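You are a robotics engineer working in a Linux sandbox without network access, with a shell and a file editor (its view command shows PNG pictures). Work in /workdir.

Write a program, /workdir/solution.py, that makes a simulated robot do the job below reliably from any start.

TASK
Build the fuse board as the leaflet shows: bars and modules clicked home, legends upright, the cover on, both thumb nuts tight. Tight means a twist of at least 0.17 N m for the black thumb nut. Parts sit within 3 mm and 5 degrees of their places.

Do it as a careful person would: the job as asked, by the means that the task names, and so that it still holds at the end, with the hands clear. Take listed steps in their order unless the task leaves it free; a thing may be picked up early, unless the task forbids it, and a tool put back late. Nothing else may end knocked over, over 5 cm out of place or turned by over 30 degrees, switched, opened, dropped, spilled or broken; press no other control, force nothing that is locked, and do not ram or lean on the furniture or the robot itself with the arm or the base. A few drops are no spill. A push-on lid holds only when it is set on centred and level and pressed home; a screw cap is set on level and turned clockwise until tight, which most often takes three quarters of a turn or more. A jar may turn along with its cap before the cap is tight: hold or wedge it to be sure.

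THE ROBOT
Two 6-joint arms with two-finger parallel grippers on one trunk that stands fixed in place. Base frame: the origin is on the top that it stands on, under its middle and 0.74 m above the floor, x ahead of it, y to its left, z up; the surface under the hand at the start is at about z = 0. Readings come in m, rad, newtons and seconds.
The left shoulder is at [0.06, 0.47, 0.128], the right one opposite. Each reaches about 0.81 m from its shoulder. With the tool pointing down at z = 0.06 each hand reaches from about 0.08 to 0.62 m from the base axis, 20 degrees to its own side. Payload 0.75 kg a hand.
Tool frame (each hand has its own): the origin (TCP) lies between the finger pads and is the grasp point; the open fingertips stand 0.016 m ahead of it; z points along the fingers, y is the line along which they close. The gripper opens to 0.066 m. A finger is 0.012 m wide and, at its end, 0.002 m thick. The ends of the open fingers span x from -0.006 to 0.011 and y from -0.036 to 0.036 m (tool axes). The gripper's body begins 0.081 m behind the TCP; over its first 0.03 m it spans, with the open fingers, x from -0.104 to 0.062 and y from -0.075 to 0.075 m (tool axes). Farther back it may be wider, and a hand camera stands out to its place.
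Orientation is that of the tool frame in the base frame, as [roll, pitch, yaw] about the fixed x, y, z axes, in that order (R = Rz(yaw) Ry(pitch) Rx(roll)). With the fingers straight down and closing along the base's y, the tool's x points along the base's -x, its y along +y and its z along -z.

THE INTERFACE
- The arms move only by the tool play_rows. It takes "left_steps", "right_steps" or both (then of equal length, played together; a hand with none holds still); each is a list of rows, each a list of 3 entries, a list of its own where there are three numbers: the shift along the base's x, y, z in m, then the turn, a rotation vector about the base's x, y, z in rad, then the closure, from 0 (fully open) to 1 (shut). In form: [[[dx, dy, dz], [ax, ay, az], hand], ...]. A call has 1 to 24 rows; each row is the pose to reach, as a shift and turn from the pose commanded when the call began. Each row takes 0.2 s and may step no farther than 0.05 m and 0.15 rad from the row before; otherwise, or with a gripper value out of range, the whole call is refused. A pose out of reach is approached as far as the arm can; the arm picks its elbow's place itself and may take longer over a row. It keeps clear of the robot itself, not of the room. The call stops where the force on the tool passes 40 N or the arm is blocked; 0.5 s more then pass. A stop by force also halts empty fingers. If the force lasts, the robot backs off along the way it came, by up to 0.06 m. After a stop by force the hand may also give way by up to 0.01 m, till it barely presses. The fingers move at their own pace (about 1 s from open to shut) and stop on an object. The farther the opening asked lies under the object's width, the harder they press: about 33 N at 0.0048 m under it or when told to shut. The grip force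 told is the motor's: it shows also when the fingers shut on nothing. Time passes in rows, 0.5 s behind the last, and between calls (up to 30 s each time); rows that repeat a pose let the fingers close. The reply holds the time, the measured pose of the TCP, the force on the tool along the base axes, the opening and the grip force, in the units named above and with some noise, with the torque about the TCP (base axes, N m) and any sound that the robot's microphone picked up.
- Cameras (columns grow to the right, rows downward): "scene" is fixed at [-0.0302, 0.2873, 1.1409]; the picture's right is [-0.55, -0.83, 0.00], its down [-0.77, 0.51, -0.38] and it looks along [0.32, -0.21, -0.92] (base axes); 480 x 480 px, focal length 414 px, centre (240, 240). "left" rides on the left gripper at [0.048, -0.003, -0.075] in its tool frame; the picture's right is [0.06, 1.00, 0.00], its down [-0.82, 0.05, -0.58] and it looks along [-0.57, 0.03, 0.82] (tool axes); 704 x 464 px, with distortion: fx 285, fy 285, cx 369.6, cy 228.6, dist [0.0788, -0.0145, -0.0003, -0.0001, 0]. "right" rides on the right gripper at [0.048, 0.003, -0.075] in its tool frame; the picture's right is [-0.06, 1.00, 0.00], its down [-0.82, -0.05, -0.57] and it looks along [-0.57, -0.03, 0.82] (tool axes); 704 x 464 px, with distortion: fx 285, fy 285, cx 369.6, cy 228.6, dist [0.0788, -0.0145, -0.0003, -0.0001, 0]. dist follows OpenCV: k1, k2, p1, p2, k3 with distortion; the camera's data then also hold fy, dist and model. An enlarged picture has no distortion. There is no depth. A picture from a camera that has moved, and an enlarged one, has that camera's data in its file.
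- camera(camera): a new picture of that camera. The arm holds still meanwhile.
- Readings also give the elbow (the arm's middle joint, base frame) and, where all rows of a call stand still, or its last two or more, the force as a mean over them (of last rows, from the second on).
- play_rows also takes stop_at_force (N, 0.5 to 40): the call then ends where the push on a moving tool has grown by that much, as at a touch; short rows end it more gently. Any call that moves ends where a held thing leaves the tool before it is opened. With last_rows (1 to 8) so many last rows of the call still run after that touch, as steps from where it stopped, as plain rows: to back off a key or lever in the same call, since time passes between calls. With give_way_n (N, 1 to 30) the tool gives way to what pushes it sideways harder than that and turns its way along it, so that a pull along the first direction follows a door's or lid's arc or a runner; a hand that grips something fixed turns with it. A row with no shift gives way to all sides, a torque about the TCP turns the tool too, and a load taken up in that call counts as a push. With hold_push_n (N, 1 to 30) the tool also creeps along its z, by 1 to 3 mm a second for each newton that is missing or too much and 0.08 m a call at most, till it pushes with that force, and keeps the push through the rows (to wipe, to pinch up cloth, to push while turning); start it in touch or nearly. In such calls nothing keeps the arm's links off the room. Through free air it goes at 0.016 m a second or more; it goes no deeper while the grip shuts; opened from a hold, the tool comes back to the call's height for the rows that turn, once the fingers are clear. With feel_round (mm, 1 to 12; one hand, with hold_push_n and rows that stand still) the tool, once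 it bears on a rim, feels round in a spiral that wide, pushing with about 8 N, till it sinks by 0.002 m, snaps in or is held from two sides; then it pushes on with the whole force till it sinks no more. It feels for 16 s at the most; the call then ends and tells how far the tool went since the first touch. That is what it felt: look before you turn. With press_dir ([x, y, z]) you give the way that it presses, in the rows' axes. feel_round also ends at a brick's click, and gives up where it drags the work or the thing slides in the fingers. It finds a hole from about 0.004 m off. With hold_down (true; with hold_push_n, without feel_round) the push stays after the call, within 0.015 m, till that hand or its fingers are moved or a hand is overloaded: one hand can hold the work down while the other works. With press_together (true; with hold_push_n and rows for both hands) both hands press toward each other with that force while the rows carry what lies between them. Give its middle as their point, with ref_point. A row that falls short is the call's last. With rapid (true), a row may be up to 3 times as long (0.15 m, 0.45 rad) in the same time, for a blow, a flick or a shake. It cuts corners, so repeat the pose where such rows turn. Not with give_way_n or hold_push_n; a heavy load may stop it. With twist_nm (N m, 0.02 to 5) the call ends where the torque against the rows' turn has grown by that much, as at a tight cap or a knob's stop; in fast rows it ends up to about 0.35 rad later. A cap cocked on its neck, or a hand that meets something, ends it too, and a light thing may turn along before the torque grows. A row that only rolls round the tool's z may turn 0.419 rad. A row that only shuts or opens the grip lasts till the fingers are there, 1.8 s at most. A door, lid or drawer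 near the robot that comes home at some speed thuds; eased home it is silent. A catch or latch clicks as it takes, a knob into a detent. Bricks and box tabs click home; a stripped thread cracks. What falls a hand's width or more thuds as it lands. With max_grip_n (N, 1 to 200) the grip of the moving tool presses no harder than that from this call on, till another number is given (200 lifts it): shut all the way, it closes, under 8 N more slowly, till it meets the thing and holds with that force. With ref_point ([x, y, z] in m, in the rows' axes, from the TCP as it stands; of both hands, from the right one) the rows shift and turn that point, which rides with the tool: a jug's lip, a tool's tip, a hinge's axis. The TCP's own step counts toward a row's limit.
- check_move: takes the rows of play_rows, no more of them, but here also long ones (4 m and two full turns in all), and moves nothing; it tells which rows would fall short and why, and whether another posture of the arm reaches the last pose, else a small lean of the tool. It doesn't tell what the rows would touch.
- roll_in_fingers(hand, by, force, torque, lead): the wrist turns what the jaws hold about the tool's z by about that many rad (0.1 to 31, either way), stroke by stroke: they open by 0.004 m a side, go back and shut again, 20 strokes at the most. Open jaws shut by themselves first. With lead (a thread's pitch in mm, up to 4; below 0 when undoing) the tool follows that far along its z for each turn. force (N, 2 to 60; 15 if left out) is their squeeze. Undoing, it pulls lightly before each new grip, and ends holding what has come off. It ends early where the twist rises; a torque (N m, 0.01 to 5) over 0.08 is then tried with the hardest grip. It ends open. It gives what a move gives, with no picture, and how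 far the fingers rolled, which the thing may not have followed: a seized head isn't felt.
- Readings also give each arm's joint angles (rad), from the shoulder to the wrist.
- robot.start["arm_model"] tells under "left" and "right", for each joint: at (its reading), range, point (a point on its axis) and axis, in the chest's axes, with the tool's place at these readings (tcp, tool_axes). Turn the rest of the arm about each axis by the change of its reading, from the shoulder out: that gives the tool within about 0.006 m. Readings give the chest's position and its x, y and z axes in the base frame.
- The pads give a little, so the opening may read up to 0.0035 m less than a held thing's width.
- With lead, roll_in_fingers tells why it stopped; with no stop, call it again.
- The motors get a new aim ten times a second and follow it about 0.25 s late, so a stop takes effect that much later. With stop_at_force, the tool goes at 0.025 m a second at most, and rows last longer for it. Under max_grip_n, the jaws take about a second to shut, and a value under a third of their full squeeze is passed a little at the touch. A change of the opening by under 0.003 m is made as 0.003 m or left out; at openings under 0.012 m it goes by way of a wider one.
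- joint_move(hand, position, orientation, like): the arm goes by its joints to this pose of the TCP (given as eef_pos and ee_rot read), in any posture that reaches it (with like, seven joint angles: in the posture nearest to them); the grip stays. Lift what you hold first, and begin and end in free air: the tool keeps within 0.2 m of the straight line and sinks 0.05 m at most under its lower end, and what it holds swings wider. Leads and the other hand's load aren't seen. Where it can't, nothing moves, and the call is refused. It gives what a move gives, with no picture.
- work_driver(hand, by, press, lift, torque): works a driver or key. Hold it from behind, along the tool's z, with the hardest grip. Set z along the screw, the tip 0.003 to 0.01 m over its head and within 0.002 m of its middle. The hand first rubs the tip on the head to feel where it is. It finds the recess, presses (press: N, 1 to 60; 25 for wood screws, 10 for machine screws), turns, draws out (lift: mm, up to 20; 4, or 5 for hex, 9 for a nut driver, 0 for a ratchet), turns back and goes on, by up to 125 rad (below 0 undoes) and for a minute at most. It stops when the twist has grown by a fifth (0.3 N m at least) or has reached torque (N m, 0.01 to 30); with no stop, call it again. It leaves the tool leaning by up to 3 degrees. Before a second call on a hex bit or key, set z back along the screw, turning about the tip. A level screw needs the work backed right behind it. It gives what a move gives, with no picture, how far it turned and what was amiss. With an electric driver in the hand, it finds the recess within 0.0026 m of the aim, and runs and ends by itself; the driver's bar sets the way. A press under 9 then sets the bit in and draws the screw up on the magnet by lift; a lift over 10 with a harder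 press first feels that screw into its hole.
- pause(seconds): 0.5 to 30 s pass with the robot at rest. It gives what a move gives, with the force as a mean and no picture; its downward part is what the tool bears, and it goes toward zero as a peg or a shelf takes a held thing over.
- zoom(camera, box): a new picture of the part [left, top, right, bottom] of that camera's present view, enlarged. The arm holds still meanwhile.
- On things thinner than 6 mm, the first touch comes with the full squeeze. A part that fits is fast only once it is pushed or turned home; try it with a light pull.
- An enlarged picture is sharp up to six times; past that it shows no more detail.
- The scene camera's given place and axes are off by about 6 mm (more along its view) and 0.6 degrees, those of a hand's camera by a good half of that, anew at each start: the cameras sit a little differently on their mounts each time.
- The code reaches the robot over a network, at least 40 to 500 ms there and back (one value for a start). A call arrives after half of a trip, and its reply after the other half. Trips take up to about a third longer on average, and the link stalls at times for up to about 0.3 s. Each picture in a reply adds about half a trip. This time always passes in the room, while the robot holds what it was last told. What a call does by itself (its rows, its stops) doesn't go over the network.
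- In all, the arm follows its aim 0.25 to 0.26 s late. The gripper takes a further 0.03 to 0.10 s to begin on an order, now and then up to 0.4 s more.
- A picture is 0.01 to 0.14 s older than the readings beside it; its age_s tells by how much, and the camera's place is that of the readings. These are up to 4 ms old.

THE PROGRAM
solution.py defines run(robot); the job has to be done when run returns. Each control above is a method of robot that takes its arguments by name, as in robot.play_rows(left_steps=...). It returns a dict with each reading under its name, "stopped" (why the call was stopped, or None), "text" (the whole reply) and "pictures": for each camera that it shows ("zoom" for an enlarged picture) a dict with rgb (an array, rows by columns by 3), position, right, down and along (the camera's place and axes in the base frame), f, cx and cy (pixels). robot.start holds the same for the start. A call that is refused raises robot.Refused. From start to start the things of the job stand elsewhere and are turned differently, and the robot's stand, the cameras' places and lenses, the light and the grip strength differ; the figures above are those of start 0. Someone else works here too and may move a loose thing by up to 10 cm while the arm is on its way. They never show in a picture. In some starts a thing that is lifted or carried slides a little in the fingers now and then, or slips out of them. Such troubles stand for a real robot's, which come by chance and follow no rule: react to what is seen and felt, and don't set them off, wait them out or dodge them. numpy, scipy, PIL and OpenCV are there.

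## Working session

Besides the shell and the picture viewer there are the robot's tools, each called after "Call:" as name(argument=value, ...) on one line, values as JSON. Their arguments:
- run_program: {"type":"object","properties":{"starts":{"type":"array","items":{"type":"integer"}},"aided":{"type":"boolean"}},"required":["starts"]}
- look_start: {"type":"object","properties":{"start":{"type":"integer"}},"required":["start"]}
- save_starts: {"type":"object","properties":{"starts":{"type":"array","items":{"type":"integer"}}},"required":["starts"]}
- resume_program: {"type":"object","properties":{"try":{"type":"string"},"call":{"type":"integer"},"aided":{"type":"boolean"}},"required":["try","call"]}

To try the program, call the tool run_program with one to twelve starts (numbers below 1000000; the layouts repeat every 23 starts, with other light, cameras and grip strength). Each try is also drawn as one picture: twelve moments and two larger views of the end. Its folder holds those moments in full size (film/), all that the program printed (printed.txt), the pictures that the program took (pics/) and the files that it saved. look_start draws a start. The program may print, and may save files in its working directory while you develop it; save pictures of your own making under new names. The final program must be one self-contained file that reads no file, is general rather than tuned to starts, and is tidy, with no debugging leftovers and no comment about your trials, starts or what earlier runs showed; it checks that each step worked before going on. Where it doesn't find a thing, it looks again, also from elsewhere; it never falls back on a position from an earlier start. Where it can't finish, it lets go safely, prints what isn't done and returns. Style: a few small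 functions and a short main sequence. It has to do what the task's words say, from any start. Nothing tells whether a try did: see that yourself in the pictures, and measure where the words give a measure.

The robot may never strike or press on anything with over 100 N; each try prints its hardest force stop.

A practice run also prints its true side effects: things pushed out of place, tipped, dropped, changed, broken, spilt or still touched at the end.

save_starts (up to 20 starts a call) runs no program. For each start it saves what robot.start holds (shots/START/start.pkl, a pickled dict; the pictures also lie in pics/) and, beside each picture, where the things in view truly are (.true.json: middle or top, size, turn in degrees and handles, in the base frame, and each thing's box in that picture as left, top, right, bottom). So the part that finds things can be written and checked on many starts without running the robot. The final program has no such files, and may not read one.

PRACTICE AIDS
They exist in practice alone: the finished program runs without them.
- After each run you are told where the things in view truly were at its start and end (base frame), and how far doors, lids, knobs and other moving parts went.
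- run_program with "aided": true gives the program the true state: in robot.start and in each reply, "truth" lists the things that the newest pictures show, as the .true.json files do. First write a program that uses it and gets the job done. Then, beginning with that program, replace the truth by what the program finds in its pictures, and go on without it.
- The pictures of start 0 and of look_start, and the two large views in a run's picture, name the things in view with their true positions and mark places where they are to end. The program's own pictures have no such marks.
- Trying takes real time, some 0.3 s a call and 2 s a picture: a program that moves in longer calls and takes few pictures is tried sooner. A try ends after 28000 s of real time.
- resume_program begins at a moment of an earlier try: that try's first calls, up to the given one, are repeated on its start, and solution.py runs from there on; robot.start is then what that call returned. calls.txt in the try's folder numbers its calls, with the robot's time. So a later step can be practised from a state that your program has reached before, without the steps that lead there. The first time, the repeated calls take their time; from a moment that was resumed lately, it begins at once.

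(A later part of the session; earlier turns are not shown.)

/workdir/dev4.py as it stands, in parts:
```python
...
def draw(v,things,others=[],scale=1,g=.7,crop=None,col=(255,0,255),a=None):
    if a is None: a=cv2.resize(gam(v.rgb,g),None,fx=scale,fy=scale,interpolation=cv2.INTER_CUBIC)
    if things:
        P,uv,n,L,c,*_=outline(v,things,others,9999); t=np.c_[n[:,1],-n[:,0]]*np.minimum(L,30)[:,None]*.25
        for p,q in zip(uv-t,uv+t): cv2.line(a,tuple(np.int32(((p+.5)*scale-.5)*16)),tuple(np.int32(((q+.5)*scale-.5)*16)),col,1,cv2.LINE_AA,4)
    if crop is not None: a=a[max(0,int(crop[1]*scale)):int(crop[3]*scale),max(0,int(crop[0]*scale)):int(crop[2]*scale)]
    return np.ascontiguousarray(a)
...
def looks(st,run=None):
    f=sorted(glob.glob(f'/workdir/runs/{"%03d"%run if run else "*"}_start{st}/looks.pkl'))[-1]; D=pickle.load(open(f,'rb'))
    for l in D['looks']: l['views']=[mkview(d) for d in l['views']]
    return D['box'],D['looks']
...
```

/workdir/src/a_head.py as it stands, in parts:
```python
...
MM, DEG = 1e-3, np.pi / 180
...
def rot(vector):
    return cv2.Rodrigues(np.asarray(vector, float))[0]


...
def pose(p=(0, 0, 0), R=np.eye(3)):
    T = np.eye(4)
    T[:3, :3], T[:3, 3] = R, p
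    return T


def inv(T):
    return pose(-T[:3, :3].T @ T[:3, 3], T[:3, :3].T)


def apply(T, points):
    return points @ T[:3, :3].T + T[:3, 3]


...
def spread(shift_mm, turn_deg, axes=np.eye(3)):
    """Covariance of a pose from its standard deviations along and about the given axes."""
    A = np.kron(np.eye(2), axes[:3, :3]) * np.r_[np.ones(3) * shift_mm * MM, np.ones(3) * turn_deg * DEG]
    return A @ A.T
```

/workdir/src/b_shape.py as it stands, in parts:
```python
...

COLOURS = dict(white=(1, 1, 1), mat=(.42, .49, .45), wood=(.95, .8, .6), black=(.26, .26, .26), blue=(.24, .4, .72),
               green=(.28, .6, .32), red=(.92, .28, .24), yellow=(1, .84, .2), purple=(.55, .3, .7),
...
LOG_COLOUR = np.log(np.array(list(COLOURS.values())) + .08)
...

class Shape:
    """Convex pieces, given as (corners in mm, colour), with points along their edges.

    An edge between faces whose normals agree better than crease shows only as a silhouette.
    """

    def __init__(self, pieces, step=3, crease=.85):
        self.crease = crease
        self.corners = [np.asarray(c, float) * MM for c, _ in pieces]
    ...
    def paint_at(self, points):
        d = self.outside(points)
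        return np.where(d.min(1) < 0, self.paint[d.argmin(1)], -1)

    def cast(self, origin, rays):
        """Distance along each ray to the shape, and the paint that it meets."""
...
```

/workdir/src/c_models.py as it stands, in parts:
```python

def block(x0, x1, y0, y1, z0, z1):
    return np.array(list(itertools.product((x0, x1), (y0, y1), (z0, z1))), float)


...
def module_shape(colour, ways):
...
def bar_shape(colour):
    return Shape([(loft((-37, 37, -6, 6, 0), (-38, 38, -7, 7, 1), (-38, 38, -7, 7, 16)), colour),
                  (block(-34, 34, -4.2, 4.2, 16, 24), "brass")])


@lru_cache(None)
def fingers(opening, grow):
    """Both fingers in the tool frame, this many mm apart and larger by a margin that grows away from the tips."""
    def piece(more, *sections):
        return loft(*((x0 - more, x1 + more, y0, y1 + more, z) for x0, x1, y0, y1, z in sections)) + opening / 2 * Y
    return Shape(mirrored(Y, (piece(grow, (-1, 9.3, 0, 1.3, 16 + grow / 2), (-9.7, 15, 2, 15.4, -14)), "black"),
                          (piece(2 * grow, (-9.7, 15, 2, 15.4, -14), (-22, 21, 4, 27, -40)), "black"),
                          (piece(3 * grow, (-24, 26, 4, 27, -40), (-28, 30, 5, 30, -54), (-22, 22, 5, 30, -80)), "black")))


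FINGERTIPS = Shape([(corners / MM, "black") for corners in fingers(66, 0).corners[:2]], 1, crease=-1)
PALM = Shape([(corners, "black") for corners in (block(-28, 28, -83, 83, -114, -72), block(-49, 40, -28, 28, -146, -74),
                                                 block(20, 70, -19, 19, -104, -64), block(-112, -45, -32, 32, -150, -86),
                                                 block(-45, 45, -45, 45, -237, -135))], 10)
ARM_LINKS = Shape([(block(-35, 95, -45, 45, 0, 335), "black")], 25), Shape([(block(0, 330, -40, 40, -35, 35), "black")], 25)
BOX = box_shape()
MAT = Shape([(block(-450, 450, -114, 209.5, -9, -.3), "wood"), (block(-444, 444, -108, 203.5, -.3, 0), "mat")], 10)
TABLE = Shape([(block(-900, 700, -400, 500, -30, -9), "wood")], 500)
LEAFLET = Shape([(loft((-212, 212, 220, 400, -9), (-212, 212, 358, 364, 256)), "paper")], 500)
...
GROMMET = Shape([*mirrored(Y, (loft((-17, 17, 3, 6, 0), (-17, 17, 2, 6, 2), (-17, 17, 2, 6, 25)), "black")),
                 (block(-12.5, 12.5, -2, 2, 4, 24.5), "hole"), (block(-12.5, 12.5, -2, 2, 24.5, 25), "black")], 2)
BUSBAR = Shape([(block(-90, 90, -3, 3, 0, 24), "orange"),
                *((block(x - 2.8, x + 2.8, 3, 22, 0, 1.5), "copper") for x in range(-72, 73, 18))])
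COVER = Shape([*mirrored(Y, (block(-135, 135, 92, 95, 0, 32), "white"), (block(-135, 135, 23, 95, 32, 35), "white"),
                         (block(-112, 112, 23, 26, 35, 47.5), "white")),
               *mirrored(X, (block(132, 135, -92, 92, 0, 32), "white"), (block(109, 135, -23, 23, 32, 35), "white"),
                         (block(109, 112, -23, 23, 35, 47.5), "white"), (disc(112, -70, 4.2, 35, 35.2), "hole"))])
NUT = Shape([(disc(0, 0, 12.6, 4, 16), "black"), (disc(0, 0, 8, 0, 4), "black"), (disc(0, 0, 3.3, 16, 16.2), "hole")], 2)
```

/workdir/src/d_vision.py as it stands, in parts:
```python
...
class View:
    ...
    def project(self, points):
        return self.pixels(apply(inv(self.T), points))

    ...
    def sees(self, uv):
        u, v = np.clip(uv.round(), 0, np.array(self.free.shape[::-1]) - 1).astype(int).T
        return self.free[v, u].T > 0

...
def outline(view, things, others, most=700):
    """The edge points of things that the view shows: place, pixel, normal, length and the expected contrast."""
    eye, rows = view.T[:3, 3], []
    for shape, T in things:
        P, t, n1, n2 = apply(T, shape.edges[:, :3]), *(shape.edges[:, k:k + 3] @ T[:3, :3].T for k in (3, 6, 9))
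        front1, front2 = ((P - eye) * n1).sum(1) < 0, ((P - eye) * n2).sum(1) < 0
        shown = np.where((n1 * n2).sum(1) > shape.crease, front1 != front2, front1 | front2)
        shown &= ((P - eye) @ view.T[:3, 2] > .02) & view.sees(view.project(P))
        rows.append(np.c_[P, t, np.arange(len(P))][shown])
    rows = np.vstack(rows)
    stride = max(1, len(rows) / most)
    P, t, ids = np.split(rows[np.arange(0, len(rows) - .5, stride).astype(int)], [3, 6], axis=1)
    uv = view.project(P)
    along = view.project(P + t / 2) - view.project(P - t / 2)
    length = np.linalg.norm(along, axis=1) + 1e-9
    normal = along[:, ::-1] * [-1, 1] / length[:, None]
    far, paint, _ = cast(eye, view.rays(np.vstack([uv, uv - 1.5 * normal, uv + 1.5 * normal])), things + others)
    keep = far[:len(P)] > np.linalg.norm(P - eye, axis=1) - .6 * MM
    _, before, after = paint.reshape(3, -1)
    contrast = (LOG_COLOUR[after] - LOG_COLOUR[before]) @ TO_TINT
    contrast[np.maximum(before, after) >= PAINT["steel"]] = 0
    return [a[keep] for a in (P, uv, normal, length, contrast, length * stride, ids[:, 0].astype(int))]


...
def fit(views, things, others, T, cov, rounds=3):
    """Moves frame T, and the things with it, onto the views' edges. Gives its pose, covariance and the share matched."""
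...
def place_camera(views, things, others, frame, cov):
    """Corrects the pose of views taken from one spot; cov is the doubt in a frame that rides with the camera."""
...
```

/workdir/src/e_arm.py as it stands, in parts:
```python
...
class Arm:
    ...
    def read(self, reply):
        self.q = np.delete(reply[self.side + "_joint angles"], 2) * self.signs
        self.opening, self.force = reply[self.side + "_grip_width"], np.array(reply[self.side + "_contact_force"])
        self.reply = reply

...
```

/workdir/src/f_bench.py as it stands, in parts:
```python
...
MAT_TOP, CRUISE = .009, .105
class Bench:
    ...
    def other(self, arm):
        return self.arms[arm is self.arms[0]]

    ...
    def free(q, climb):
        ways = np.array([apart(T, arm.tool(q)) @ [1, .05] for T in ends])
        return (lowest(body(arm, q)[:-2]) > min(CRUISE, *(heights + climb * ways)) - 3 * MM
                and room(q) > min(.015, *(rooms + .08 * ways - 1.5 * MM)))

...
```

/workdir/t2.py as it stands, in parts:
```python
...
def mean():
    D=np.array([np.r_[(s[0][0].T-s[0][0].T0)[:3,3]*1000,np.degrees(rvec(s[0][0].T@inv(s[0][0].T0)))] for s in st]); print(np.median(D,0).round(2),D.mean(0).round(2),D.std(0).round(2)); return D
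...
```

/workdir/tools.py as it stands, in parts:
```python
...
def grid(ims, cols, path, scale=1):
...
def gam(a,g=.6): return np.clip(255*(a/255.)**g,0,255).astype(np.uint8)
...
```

```bash
cd /workdir; python - <<'E'
p='src/b_shape.py'; s=open(p).read()
a=s.index("COLOURS = "); b=s.index("class Shape")
s=s[:a]+'''# Colours as logarithms against the box's white: brightness, red over blue, green over both.
TO_TINT = np.array([[1, 1, 1], [3, 0, -3], [-2, 4, -2]]).T / 3
COLOURS = dict(white=(.05, 0, 0), mat=(-.62, -.12, .1), wood=(-.08, .29, .05), black=(-.96, -.07, -.02),
               blue=(-.5, -.97, -.1), green=(-.62, -.22, .78), red=(-.55, .98, -.6), yellow=(-.2, 1.2, .58),
               purple=(-.37, -.3, -.64), orange=(-.4, 1, 0), brass=(-.45, .58, .21), grey=(-.25, -.04, 0),
               hole=(-1.4, -.05, 0), screw=(-.55, -.05, 0), steel=(-.39, -.04, -.01), paper=(0, .04, 0), unknown=(0, 0, 0))
PAINT, TINTS = {name: k for k, name in enumerate(COLOURS)}, np.array(list(COLOURS.values()))


'''+s[b:]
s=s.replace('''def block(''','''@lru_cache(None)
def surface(shape, count):
    """About so many points spread evenly over the shape: place, normal and paint; and the area of each."""
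    hulls = [ConvexHull(corners) for corners in shape.corners]
    faces = np.vstack([hull.points[hull.simplices] for hull in hulls])
    normals = np.vstack([hull.equations[:, :3] for hull in hulls])
    paints = np.repeat(shape.paint, [len(hull.simplices) for hull in hulls])
    areas = np.cumsum(np.linalg.norm(np.cross(faces[:, 1] - faces[:, 0], faces[:, 2] - faces[:, 0]), axis=1) / 2)
    k = np.arange(count) + .5
    face = np.searchsorted(areas, k * areas[-1] / count)
    s, t = np.sqrt(k * .7549 % 1), k * .5698 % 1
    P = np.einsum("kc,kcx->kx", np.c_[1 - s, s * (1 - t), s * t], faces[face])
    bare = shape.paint_at(P + normals[face] * .1 * MM) < 0
    return P[bare], normals[face][bare], paints[face][bare], areas[-1] / count


def block(''')
open(p,'w').write(s)
p='src/d_vision.py'; s=open(p).read()
s=s.replace("(LOG_COLOUR[after] - LOG_COLOUR[before]) @ TO_TINT","TINTS[after] - TINTS[before]")
open(p,'w').write(s)
p='src/c_models.py'; s=open(p).read()
s=s.replace('"copper"','"orange"')
s+='''

class Kind:
    """A kind of part: its model, its telling colour and its seats in the box (x, y, z in mm)."""

    def __init__(self, name, shape, colour, seats, twofold=False):
        self.name, self.shape, self.key, self.twofold = name, shape, PAINT[colour], twofold
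        self.seats = [pose(np.array(seat) * MM) for seat in seats]


def module(name, ways, *places):
    colour = name.split()[0]
    return Kind(name, module_shape(colour, ways), colour, [(x, 0, 9) for x in places], twofold=colour == "grey")


BOX_KIND = Kind("box", BOX, "white", [])
KINDS = [Kind("grommet", GROMMET, "black", [(x, 93.5, 3) for x in (-90, -30, 30, 90)], twofold=True),
         Kind("blue neutral bar", bar_shape("blue"), "blue", [(-58, 61, 3)], twofold=True),
         Kind("green earth bar", bar_shape("green"), "green", [(58, 61, 3)], twofold=True),
         Kind("busbar", BUSBAR, "orange", [(0, -52, 3)]),
         module("red main switch", 2, -90), module("white trip switch", 2, -54), module("black breaker", 1, -27),
         module("purple breaker", 1, -9, 9), module("yellow breaker", 1, 27), module("blue breaker", 1, 45, 63),
         module("green breaker", 1, 81), module("grey blank", 1, 99),
         Kind("cover", COVER, "white", [(0, 0, 29)]),
         Kind("thumb nut", NUT, "black", [(-112, -70, 64), (112, -70, 64)], twofold=True)]
'''
open(p,'w').write(s)
E
cat > src/h_find.py <<'E'


# ---------------------------------------------------------------- finding things

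CHROMA = np.linalg.norm(TINTS[:, 1:], axis=1, keepdims=True)
TOLERANCE = ([.27, .035, .02] + CHROMA * [0, .16, .13]).astype(np.float32)
CELL = 4 * MM


class Part:
    def __init__(self, kind, T):
        self.kind, self.T, self.seated = kind, T, False


def matches(tints):
    """How well each tint passes for each paint, from 0 to 1."""
    d = (((tints[..., None, :] - TINTS.astype(np.float32)) / TOLERANCE) ** 2).sum(-1)
    return 1 / (1 + (d / 5) ** 2)


class Sight:
    """A view at half size, as evidence: what each pixel looks like, and what the known things make of it."""

    def __init__(self, view, things):
        self.view, self.free = view, view.free[:-1:2, ::2] > 0
        self.size, self.free = np.array(self.free.shape[::-1]), self.free.ravel()
        uv = np.mgrid[:self.size[1], :self.size[0]][::-1].reshape(2, -1).T * 2 + .5
        image = cv2.resize(view.image[:2 * self.size[1]], self.size, interpolation=cv2.INTER_AREA)
        self.rays, tints = view.rays(uv), (np.log(image.reshape(-1, 3)) @ TO_TINT).astype(np.float32)
        self.far, self.paint = np.full(len(uv), np.inf), np.full(len(uv), PAINT["unknown"])
        self.add(things)
        self.match = matches(tints - self.balance(tints))

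    def add(self, things):
        far, paint, _ = cast(self.view.T[:3, 3], self.rays, things)
        self.paint, self.far = np.where(far < self.far, paint, self.paint), np.minimum(far, self.far)

    def balance(self, tints):
        """The tint of white in this view."""
        some = np.random.default_rng(0).choice(np.flatnonzero(self.free), 400)
        tints, paint = tints[some], self.paint[some]
        guesses = (tints[:120, None] - TINTS[:3]).reshape(-1, 3).astype(np.float32)
        guesses = guesses[(abs(guesses[:, 1:] - [.1, .03]) < [.3, .08]).all(1)]
        weights = np.where(np.arange(3) == paint[:, None], 1, .6)
        match = 1 / (1 + (((tints - guesses[:, None])[:, :, None] - TINTS[:3]) ** 2 / TOLERANCE[:3] ** 2).sum(-1) / 3) * weights
        if not len(guesses):
            return np.median(tints, 0)
        return guesses[np.argsort(-match.max(2).sum(1))[:5]].mean(0)

    def explained(self):
        ground = self.match[:, PAINT["mat"]:PAINT["wood"] + 1].max(1)
        return np.where(self.paint == PAINT["unknown"], ground, self.match[np.arange(len(self.paint)), self.paint])


def likeness(sights, shape, poses, count):
    """For each pose: the area that the shape explains anew in a mean view, its share of right colour, and the views."""
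    P, normals, paint, area = surface(shape, count)
    gain, right, seen, views = np.zeros((4, len(poses)))
    for sight in sights:
        view, explained = sight.view, sight.explained()
        T = (inv(view.T) @ poses).astype(np.float32)
        uv = view.pixels(T[:, :3, :3] @ shape.middle + T[:, :3, 3])
        margin = view.f * shape.radius / np.maximum(T[:, 2, 3:], .01)
        near = np.flatnonzero((abs(uv - sight.size) < sight.size + margin).all(1))
        C = (T[near, :3, :3] @ P.T.astype(np.float32) + T[near, :3, 3:]).transpose(0, 2, 1)
        u, v = np.clip(view.pixels(C) / 2 + .25, 0, sight.size - 1).astype(int).transpose(2, 0, 1)
        cells, far = v * sight.size[0] + u, np.linalg.norm(C, axis=2)
        eyes = -np.einsum("nij,ni->nj", T[near, :3, :3], T[near, :3, 3])
        facing = np.maximum(eyes @ normals.T - (P * normals).sum(1), 0) / far
        shown = facing * (sight.free[cells] & (sight.far[cells] > far - 3 * MM))
        match = (shown * sight.match[cells, paint]).sum(1)
        gain[near] += match - (shown * explained[cells]).sum(1)
        right[near] += match
        seen[near] += shown.sum(1)
        views[near] += shown.sum(1) / (facing.sum(1) + 1e-9)
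    return gain * area / (views + .7), right / (seen + 1e-9), views


def height_map(things):
    """The height of the highest thing over each cell of the bench, with its walls drawn in by a cell."""
    xy, eye = np.mgrid[0:.7:CELL, -.7:.7:CELL].transpose(1, 2, 0), np.array([.35, 0, 60])
    rays = np.c_[xy.reshape(-1, 2), np.zeros(xy[..., 0].size)] - eye
    rays /= np.linalg.norm(rays, axis=1, keepdims=True)
    heights = (eye[2] + cast(eye, rays, things)[0] * rays[:, 2]).clip(0).reshape(xy.shape[:2])
    return cv2.erode(heights, np.ones((2, 2)))


def grounded(poses, shape, heights):
    """The poses, raised or lowered till the shape rests on the height map."""
    P = (poses[:, :3, :3] @ surface(shape, 200)[0].T + poses[:, :3, 3:]).transpose(1, 0, 2)
    i, j = (np.clip((P[k] + .7 * k) / CELL + .5, 0, heights.shape[k] - 1).astype(int) for k in (0, 1))
    poses[:, 2, 3] += (heights[i, j] - P[2]).max(1)
    return poses


def resting_turns(shape):
    """The turns that lay the shape on one of its six sides, unless it would stand very tall."""
    turns = [rot(axis * k * np.pi / 2) for axis, k in ((X, 0), (Y, 1), (Y, -1), (X, 1), (X, -1), (X, 2))]
    return [R for R in turns if abs(R[2]) @ (shape.high - shape.low) < .085]


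def guesses(sights, kind, heights, rng, count=3000):
    """Poses that lay a point of the kind's telling colour on a pixel of that colour which nothing explains."""
    wanted = [(s.match[:, kind.key] - s.explained()).clip(0) ** 3 * s.free * (s.far.clip(0, .5) / s.view.f) ** 2 for s in sights]
    wanted = np.cumsum(np.concatenate(wanted))
    pixels = np.searchsorted(wanted, rng.uniform(0, wanted[-1], count))
    rays = np.vstack([s.rays for s in sights])[pixels]
    eyes = np.repeat([s.view.T[:3, 3] for s in sights], [len(s.rays) for s in sights], axis=0)[pixels]
    P, _, paint, _ = surface(kind.shape, 1000)
    turns = np.array(resting_turns(kind.shape)[:1 if kind is BOX_KIND else 6])
    turns = turns[rng.choice([0, 0, 1, 1, 2, 2, 3, 4, 5], count) % len(turns)]
    poses = np.tile(np.eye(4), (count, 1, 1))
    poses[:, :3, :3] = Rotation.from_rotvec(rng.uniform(0, 2 * np.pi, (count, 1)) * Z).as_matrix() @ turns
    arms = np.einsum("nij,nj->ni", poses[:, :3, :3], rng.choice(P[paint == kind.key], count))
    z = MAT_TOP + arms[:, 2] - (poses[:, 2, :3] @ kind.shape.frame[::5].T).min(1)
    poses[:, :3, 3] = eyes + rays * ((z - eyes[:, 2]) / rays[:, 2].clip(max=-.2))[:, None] - arms
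    return grounded(poses, kind.shape, heights)


def distinct(poses, scores, shape, most, near):
    """Indices of the best poses that differ from each other."""
    marks = (poses[:, :3, :3] @ (shape.middle[:, None] + shape.radius * np.eye(3) / 2) + poses[:, :3, 3:]).reshape(-1, 9)
    scores, kept = scores.copy(), []
    while len(kept) < most and scores.max() > 0:
        kept.append(scores.argmax())
        scores[np.linalg.norm(marks - marks[kept[-1]], axis=1) < near] = 0
    return kept


def candidates(sights, kind, heights, rng):
    """Likely poses of a kind, by colour alone: many guesses, the best of them bettered step by step."""
    shape, poses = kind.shape, guesses(sights, kind, heights, rng)
    scores = likeness(sights, shape, poses, 160)[0]
    for most, size in ((60, 1), (50, .7), (30, .5), (20, .35), (14, .25), (14, .15)):
        kept = distinct(poses, scores, shape, most, shape.radius * .5)
        if not kept:
            return []
        poses = np.repeat(poses[kept], 700 // most, axis=0)
        steps = rng.normal(0, size, (len(poses), 6)) * np.r_[[shape.radius / 6] * 3, .2, .2, .25]
        steps[(rng.random(len(poses)) < .7) | (shape.radius > .1), 3:5] = 0
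        steps[::700 // most] = 0
        middles = poses[:, :3, :3] @ shape.middle + poses[:, :3, 3]
        poses[:, :3, :3] = Rotation.from_rotvec(steps[:, 3:]).as_matrix() @ poses[:, :3, :3]
        poses[:, :3, 3] = middles + steps[:, :3] - poses[:, :3, :3] @ shape.middle
        scores = likeness(sights, shape, grounded(poses, shape, heights), 300)[0]
        scores *= .3 + .7 * abs(poses[:, 2, :3]).max(1) ** 2
    return list(poses[distinct(poses, scores, shape, 8, shape.radius * .5)])


def half_turns(shape):
    """The shape's poses when turned over or end for end within its own bounds."""
    return [pose(shape.middle, rot(axis * np.pi)) @ pose(-shape.middle) for axis in (0 * Z, Z, X, Y)]


def fit_part(views, shape, T, others, shift_mm, turn_deg):
    """The pose of one thing by its edges, and the share of them that is matched."""
    middle = pose(apply(T, shape.middle))
    found, _, share = fit(views, [(shape, T)], others, middle, spread(shift_mm, turn_deg))
    return found @ inv(middle) @ T, share


def best_views(views, shape, T, most=3):
    """The views that show the thing largest."""
    P = apply(T, shape.frame[::7])
    worth = np.array([v.sees(v.project(P)).mean() ** 2 * v.f / np.linalg.norm(v.T[:3, 3] - P.mean(0)) for v in views])
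    return [views[k] for k in np.argsort(-worth)[:most] if worth[k] > 0]


def confirm(sights, kind, T, others):
    """Fits a guessed pose by edges, and turns it end for end if that looks better; gives it with its merits."""
    views, shape = best_views([s.view for s in sights], kind.shape, T), kind.shape
    T, share = fit_part(views, shape, T, others, 2 + shape.radius / MM / 30, 6)
    poses = np.array([T @ turn for turn in half_turns(shape)])
    gain, right, _ = likeness(sights, shape, poses, 6000)
    k = (gain * [1.002, 1, 1, 1]).argmax()
    return poses[k], share, gain[k], right[k]


def discover(views, things, wanted):
    """Looks in the views for these kinds (one entry a part), beside the known things. Gives the parts found."""
    sights, found, rng = [Sight(view, things) for view in views], [], np.random.default_rng(len(things))
    things, wanted = list(things), list(wanted)
    for group in ("cover", "red yellow purple blue green busbar", "black white grey", "grommet thumb", "", ""):
        kinds = [kind for kind in KINDS if kind in wanted and (not group or kind.name.split()[0] in group.split())]
        heights = height_map(things) if kinds else None
        pool = [(kind, T) for kind in kinds for T in candidates(sights, kind, heights, rng)]
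        gains = [likeness(sights, kind.shape, T[None], 1000)[0][0] for kind, T in pool]
        for k in np.argsort(gains)[::-1]:
            kind, T = pool[k]
            if kind in wanted and likeness(sights, kind.shape, T[None], 1000)[0][0] > max(.7 * gains[k], least_gain(kind)):
                T, share, gain, right = confirm(sights, kind, T, things)
                LOG(kind.name, T, share, gain, right)
                if share > .25 and right > .6 and gain > least_gain(kind):
                    found.append(Part(kind, T))
                    wanted.remove(kind)
                    things.append((kind.shape, T))
                    for sight in sights:
                        sight.add(things[-1:])
    return found


def least_gain(kind):
    return .1 * np.sort(kind.shape.high - kind.shape.low)[1:].prod()
E
cat >> dev4.py <<'E'
VERB=True
def LOG(name,T,share,gain,right):
    if VERB: print('   %-18s'%name,(T[:3,3]*1000).round(),'up',T[2,:3].round(2),'share %.2f gain %.0f right %.2f'%(share,gain*1e6,right))
E
cat > t27.py <<'E'
from dev4 import *
import sys
st=int(sys.argv[1]); B,L=looks(st); th=[(BOX,B),(MAT,B),(TABLE,B),(LEAFLET,B)]
V=[v for l in L if l['tag']=='survey' for v in l['views']]
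t=time.time(); F=discover(V,th,[k for k in KINDS for s in k.seats]); print(len(F),time.time()-t)
P=[(p.kind.shape,p.T) for p in F]
grid([draw(v,P,th,g=.8) for v in V[1::2]],2,'v/a.png',.85)
E
OMP_NUM_THREADS=1 python t27.py 5
```

```text
Traceback (most recent call last):
  File "/workdir/t27.py", line 5, in <module>
    t=time.time(); F=discover(V,th,[k for k in KINDS for s in k.seats]); print(len(F),time.time()-t)
                     ~~~~~~~~^^^^^^^^^^^^^^^^^^^^^^^^^^^^^^^^^^^^^^^^^^
  File "/workdir/src/h_find.py", line 186, in discover
    pool = [(kind, T) for kind in kinds for T in candidates(sights, kind, heights, rng)]
                                                 ~~~~~~~~~~^^^^^^^^^^^^^^^^^^^^^^^^^^^^
  File "/workdir/src/h_find.py", line 132, in candidates
    shape, poses = kind.shape, guesses(sights, kind, heights, rng)
                               ~~~~~~~^^^^^^^^^^^^^^^^^^^^^^^^^^^^
  File "/workdir/src/h_find.py", line 109, in guesses
    P, _, paint, _ = surface(kind.shape, 1000)
                     ^^^^^^^
NameError: name 'surface' is not defined
```

```bash
cd /workdir; cat >> src/b_shape.py <<'E'


@lru_cache(None)
def surface(shape, count):
    """About so many points spread evenly over the shape: place, normal and paint; and the area of each."""
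    hulls = [ConvexHull(corners) for corners in shape.corners]
    faces = np.vstack([hull.points[hull.simplices] for hull in hulls])
    normals = np.vstack([hull.equations[:, :3] for hull in hulls])
    paints = np.repeat(shape.paint, [len(hull.simplices) for hull in hulls])
    areas = np.cumsum(np.linalg.norm(np.cross(faces[:, 1] - faces[:, 0], faces[:, 2] - faces[:, 0]), axis=1) / 2)
    k = np.arange(count) + .5
    face = np.searchsorted(areas, k * areas[-1] / count)
    s, t = np.sqrt(k * .7549 % 1), k * .5698 % 1
    P = np.einsum("kc,kcx->kx", np.c_[1 - s, s * (1 - t), s * t], faces[face])
    bare = shape.paint_at(P + normals[face] * .1 * MM) < 0
    return P[bare], normals[face][bare], paints[face][bare], areas[-1] / count
E
OMP_NUM_THREADS=1 python t27.py 5
```

```text
   cover              [297. 386.   8.] up [0.01 0.   1.  ] share 0.56 gain 32597 right 0.92
   red main switch    [ 142. -186.   20.] up [0.99 0.11 0.02] share 0.49 gain 3117 right 0.79
   yellow breaker     [1177. -174.   76.] up [-0.04 -0.05  1.  ] share 0.25 gain 1700 right 0.75
   yellow breaker     [1189. -166.   72.] up [-0.05  0.08  1.  ] share 0.24 gain 1683 right 0.73
   yellow breaker     [1200. -172.   71.] up [-0.03  0.02  1.  ] share 0.23 gain 1635 right 0.74
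   yellow breaker     [1175. -161.   75.] up [0.16 0.06 0.99] share 0.27 gain 1666 right 0.71
   busbar             [ 480. -278.    9.] up [0.01 0.01 1.  ] share 0.32 gain 1356 right 0.60
   blue breaker       [ 227. -389.   20.] up [ 0.98  0.02 -0.2 ] share 0.34 gain 1739 right 0.56
   busbar             [ 488. -276.  -13.] up [-0.01 -0.05  1.  ] share 0.34 gain 1564 right 0.72
   blue breaker       [ 209. -446.    9.] up [ 0.98 -0.06  0.17] share 0.11 gain 1521 right 0.55
   blue breaker       [ 223. -439.   14.] up [0.99 0.1  0.14] share 0.21 gain 1575 right 0.56
   blue breaker       [ 223. -438.   11.] up [-0.98  0.02  0.18] share 0.22 gain 1583 right 0.56
   blue breaker       [ 223. -438.   11.] up [ 0.99 -0.01  0.17] share 0.23 gain 1577 right 0.56
   purple breaker     [ 245. -215.    7.] up [-0.    0.01  1.  ] share 0.65 gain 1262 right 0.67
   green earth bar    [462. -34.  15.] up [ 0.    1.   -0.01] share 0.40 gain 1239 right 0.76
   blue breaker       [ 190. -432.   15.] up [ 0.99 -0.1  -0.01] share 0.09 gain 1203 right 0.50
   blue breaker       [ 203. -433.   16.] up [-1.    0.07  0.01] share 0.08 gain 1368 right 0.52
   blue neutral bar   [469.  83.  16.] up [-0.01  1.   -0.05] share 0.52 gain 1039 right 0.69
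   blue breaker       [ 224. -439.   15.] up [0.98 0.11 0.15] share 0.22 gain 1573 right 0.56
   green breaker      [ 368. -120.   28.] up [-0.98  0.16 -0.11] share 0.21 gain 1045 right 0.57
   green breaker      [ 375. -120.   30.] up [-0.98  0.18 -0.11] share 0.27 gain 978 right 0.56
   green breaker      [ 367. -128.   24.] up [-0.94 -0.08  0.32] share 0.15 gain 884 right 0.55
   green breaker      [ 370. -215.    8.] up [0. 0. 1.] share 0.59 gain 833 right 0.55
   green breaker      [ 383. -134.   51.] up [-0.   -0.99  0.15] share 0.12 gain 635 right 0.53
   purple breaker     [ 370. -362.    7.] up [ 0.01 -0.    1.  ] share 0.57 gain 744 right 0.54
   green breaker      [ 391. -135.   64.] up [-0.03 -0.97 -0.23] share 0.14 gain 628 right 0.55
   purple breaker     [ 370. -362.    7.] up [ 0.01 -0.01  1.  ] share 0.53 gain 744 right 0.54
   green breaker      [ 357. -120.   28.] up [-0.99  0.11 -0.12] share 0.10 gain 609 right 0.49
   grey blank         [ 227. -388.   18.] up [ 0.99  0.02 -0.13] share 0.41 gain 2238 right 0.68
   white trip switch  [1257.  166.   69.] up [-0.02  0.04  1.  ] share 0.23 gain 1898 right 0.83
   white trip switch  [ 370. -150.    7.] up [0.   0.01 1.  ] share 0.59 gain 2205 right 0.81
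   black breaker      [1234.  165.   68.] up [ 0. -0.  1.] share 0.28 gain 1670 right 0.76
   grommet            [ 138. -453.    9.] up [ 0.07 -0.99 -0.15] share 0.22 gain 767 right 0.88
   grommet            [ 138. -460.    9.] up [ 0.05 -0.99 -0.16] share 0.26 gain 772 right 0.90
   grommet            [149. 447.   6.] up [ 0.05 -1.   -0.05] share 0.11 gain 813 right 0.87
   grommet            [131. 461.   8.] up [ 0.1  -0.99 -0.06] share 0.11 gain 798 right 0.85
   grommet            [135. 461.   8.] up [-0.07 -0.99 -0.08] share 0.10 gain 801 right 0.86
   grommet            [150. 451.   7.] up [ 0.06 -1.   -0.03] share 0.11 gain 803 right 0.86
   green breaker      [ 370. -215.    8.] up [0. 0. 1.] share 0.59 gain 814 right 0.55
   blue breaker       [ 245. -362.    8.] up [-0.  0.  1.] share 0.61 gain 825 right 0.53
   grommet            [139. 448.   6.] up [-0.06 -0.99  0.1 ] share 0.17 gain 665 right 0.72
   blue breaker       [ 245. -362.    7.] up [0. 0. 1.] share 0.53 gain 827 right 0.54
   grommet            [129. 434.   9.] up [-0.05 -0.98 -0.2 ] share 0.28 gain 730 right 0.78
   grommet            [135. 452.   6.] up [-0.07 -1.    0.01] share 0.12 gain 576 right 0.82
   grommet            [139. 460.   2.] up [-0.06 -1.    0.07] share 0.19 gain 635 right 0.69
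   grommet            [155. 453.   5.] up [ 0.02 -0.99  0.12] share 0.10 gain 734 right 0.86
   grommet            [139. 467.   5.] up [-0.13 -0.99  0.1 ] share 0.15 gain 673 right 0.72
   purple breaker     [ 370. -362.    7.] up [ 0.01 -0.    1.  ] share 0.57 gain 744 right 0.54
   blue breaker       [ 370. -264.    7.] up [0. 0. 1.] share 0.65 gain 698 right 0.47
   green breaker      [ 370. -215.    8.] up [0. 0. 1.] share 0.50 gain 814 right 0.55
   purple breaker     [ 370. -362.    7.] up [ 0.01 -0.01  1.  ] share 0.52 gain 744 right 0.54
   blue breaker       [ 370. -264.    7.] up [0. 0. 1.] share 0.58 gain 697 right 0.47
   thumb nut          [ 557. -565.   -3.] up [0.   0.06 1.  ] share 0.13 gain 366 right 0.89
   thumb nut          [ 555. -564.   -2.] up [-0.01  0.    1.  ] share 0.13 gain 367 right 0.89
   thumb nut          [ 562. -565.   -3.] up [0.01 0.06 1.  ] share 0.10 gain 365 right 0.89
   thumb nut          [ 554. -564.   -1.] up [-0.01 -0.03  1.  ] share 0.13 gain 366 right 0.89
   green breaker      [ 370. -215.    8.] up [0. 0. 1.] share 0.59 gain 815 right 0.55
   grommet            [157. 464.   7.] up [ 0.1  -0.99  0.01] share 0.10 gain 806 right 0.85
   green breaker      [ 370. -215.    8.] up [0. 0. 1.] share 0.50 gain 814 right 0.55
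   grommet            [137. 480.   7.] up [-0.04 -1.    0.  ] share 0.12 gain 734 right 0.78
   grommet            [138. 475.   4.] up [-0.01 -1.    0.04] share 0.14 gain 694 right 0.74
   grommet            [139. 481.   3.] up [-0.   -0.99  0.15] share 0.17 gain 657 right 0.72
   grommet            [149. 465.   7.] up [ 0.1  -0.99  0.02] share 0.13 gain 775 right 0.85
   grommet            [150. 465.   6.] up [ 0.01 -1.    0.01] share 0.11 gain 777 right 0.84
   grommet            [147. 475.  10.] up [-0.17 -0.98 -0.09] share 0.15 gain 658 right 0.71
   grommet            [136. 470.   6.] up [ 0.01 -1.   -0.04] share 0.12 gain 753 right 0.82
   blue breaker       [ 370. -264.    7.] up [0. 0. 1.] share 0.65 gain 698 right 0.47
   blue breaker       [ 245. -362.    8.] up [-0.  0.  1.] share 0.54 gain 825 right 0.53
   blue breaker       [ 245. -362.    8.] up [0. 0. 1.] share 0.64 gain 827 right 0.54
   purple breaker     [ 370. -362.    7.] up [ 0. -0.  1.] share 0.57 gain 744 right 0.54
   purple breaker     [ 370. -362.    7.] up [ 0.01 -0.01  1.  ] share 0.52 gain 744 right 0.54
   blue breaker       [ 370. -264.    7.] up [0. 0. 1.] share 0.58 gain 697 right 0.47
   thumb nut          [ 564. -564.   -2.] up [0.   0.02 1.  ] share 0.12 gain 368 right 0.89
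   thumb nut          [ 566. -565.   -2.] up [-0.   -0.01  1.  ] share 0.12 gain 368 right 0.89
   thumb nut          [ 559. -564.   -2.] up [-0.    0.01  1.  ] share 0.10 gain 366 right 0.89
   thumb nut          [ 565. -564.   -2.] up [0.   0.02 1.  ] share 0.11 gain 368 right 0.89
   thumb nut          [ 559. -565.   -2.] up [ 0.02 -0.    1.  ] share 0.09 gain 369 right 0.90
   thumb nut          [ 557. -565.   -3.] up [0.01 0.03 1.  ] share 0.12 gain 366 right 0.89
   thumb nut          [ 555. -564.   -2.] up [-0.02 -0.02  1.  ] share 0.13 gain 365 right 0.89
   thumb nut          [ 551. -564.   -1.] up [-0.03  0.01  1.  ] share 0.12 gain 365 right 0.89
12 59.525875091552734
```

```bash
cd /workdir; cat > t28.py <<'E'
from dev4 import *
import sys
st=int(sys.argv[1]); B,L=looks(st); th=[(BOX,B),(MAT,B),(TABLE,B),(LEAFLET,B)]
V=[v for l in L if l['tag']=='survey' for v in l['views']]
ims=[]
for k in (3,7,11,13):
    s=Sight(V[k],th); H,W=s.size[::-1]; f=lambda m:(m.reshape(H,W)*s.free.reshape(H,W)*255).clip(0,255).astype(np.uint8)
    ims+=[cv2.resize(gam(V[k].rgb,.8),(W,H)),f(1-s.explained()),f(s.match[:,PAINT['white']]),f(s.match[:,PAINT['black']]-s.explained())]
grid(ims,4,'v/a.png',1)
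E
OMP_NUM_THREADS=1 python t28.py 5
```

```text
(no output)
```

View /workdir/v/a.png

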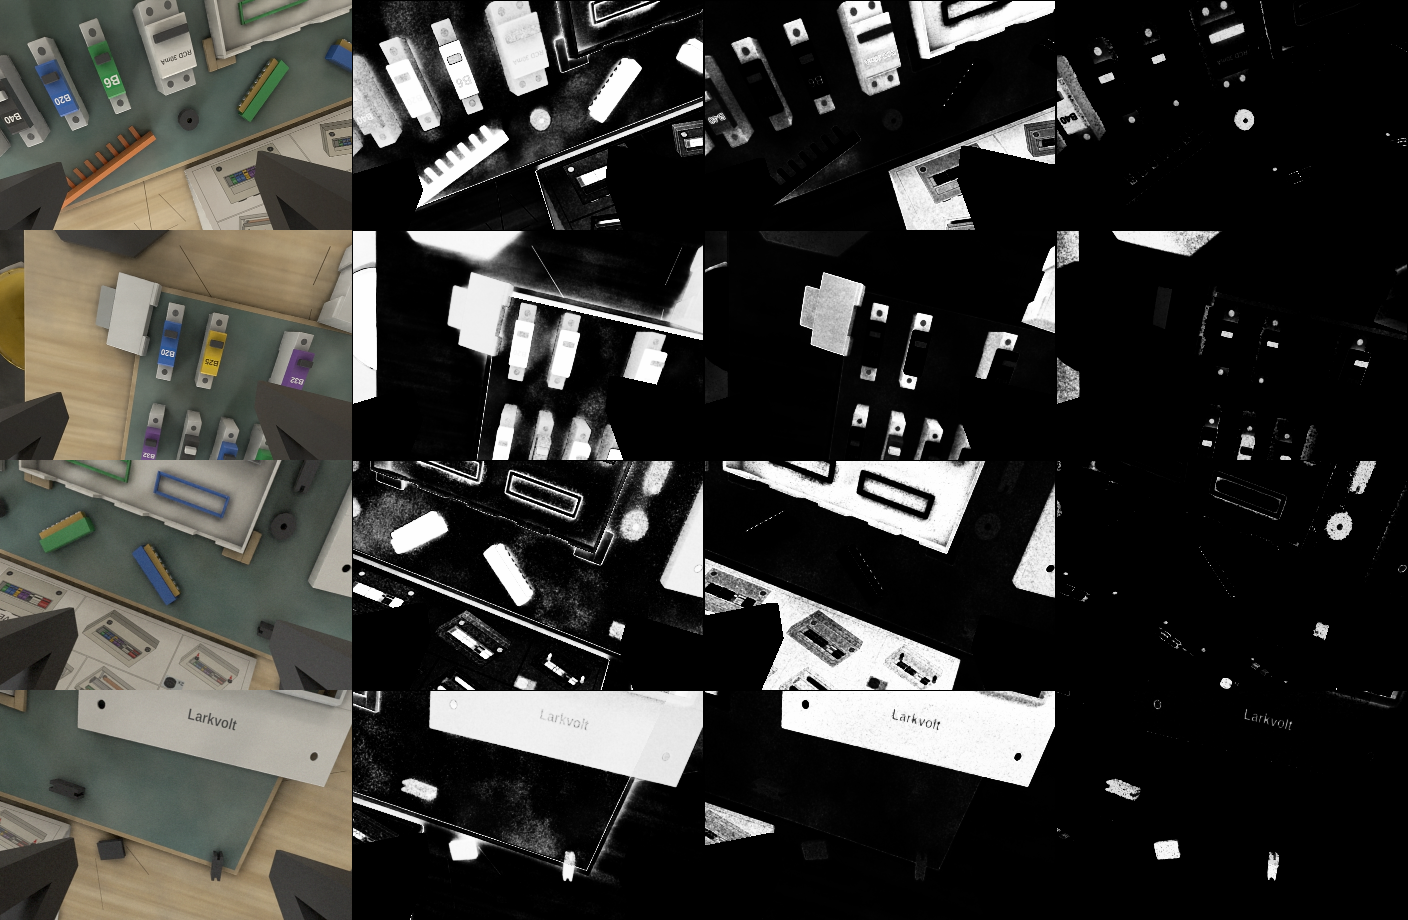

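```bash
cd /workdir; cat > t29.py <<'E'
from dev4 import *
# measure the mat's edges after calibrating on the box alone
res={k:[] for k in 'front back'.split()}
for st in (0,4,1,2,5,9,13,20):
    B,L=looks(st)
    for l in L:
        if l['tag']!='cal': continue
        V=l['views']; F=V[0].T.copy()
        place_camera(V,[(BOX,B)],[(MAT,B),(TABLE,B)],F,spread(1,.2))
        for k,(y0,y1) in dict(front=(-108,-60),back=(60,203.5)).items():
            S=Shape([(block(-450,450,y0,y1,-.3,0),'mat')],10); W=Shape([(block(-500,500,-200,300,-2,-.3),'wood')],500)
            S.edges=S.edges[(abs(S.edges[:,1]-(y0 if k=='front' else y1)*MM)<1e-5)&(S.edges[:,2]>-1e-5)]
            T,c,sh=fit(V,[(S,B)],[(BOX,B),(W,B)],B,spread([.01,6,.01],.001,B))
            if sh>.5: res[k].append((inv(B)@T)[1,3]*1000)
for k,r in res.items(): print(k,len(r),np.percentile(r,[10,25,50,75,90]))
E
OMP_NUM_THREADS=1 python t29.py
```

```text
front 32 [-5.83 -5.8  -5.76 -5.69 -5.59]
back 55 [-1.07 -0.68 -0.26  0.18  0.26]
```

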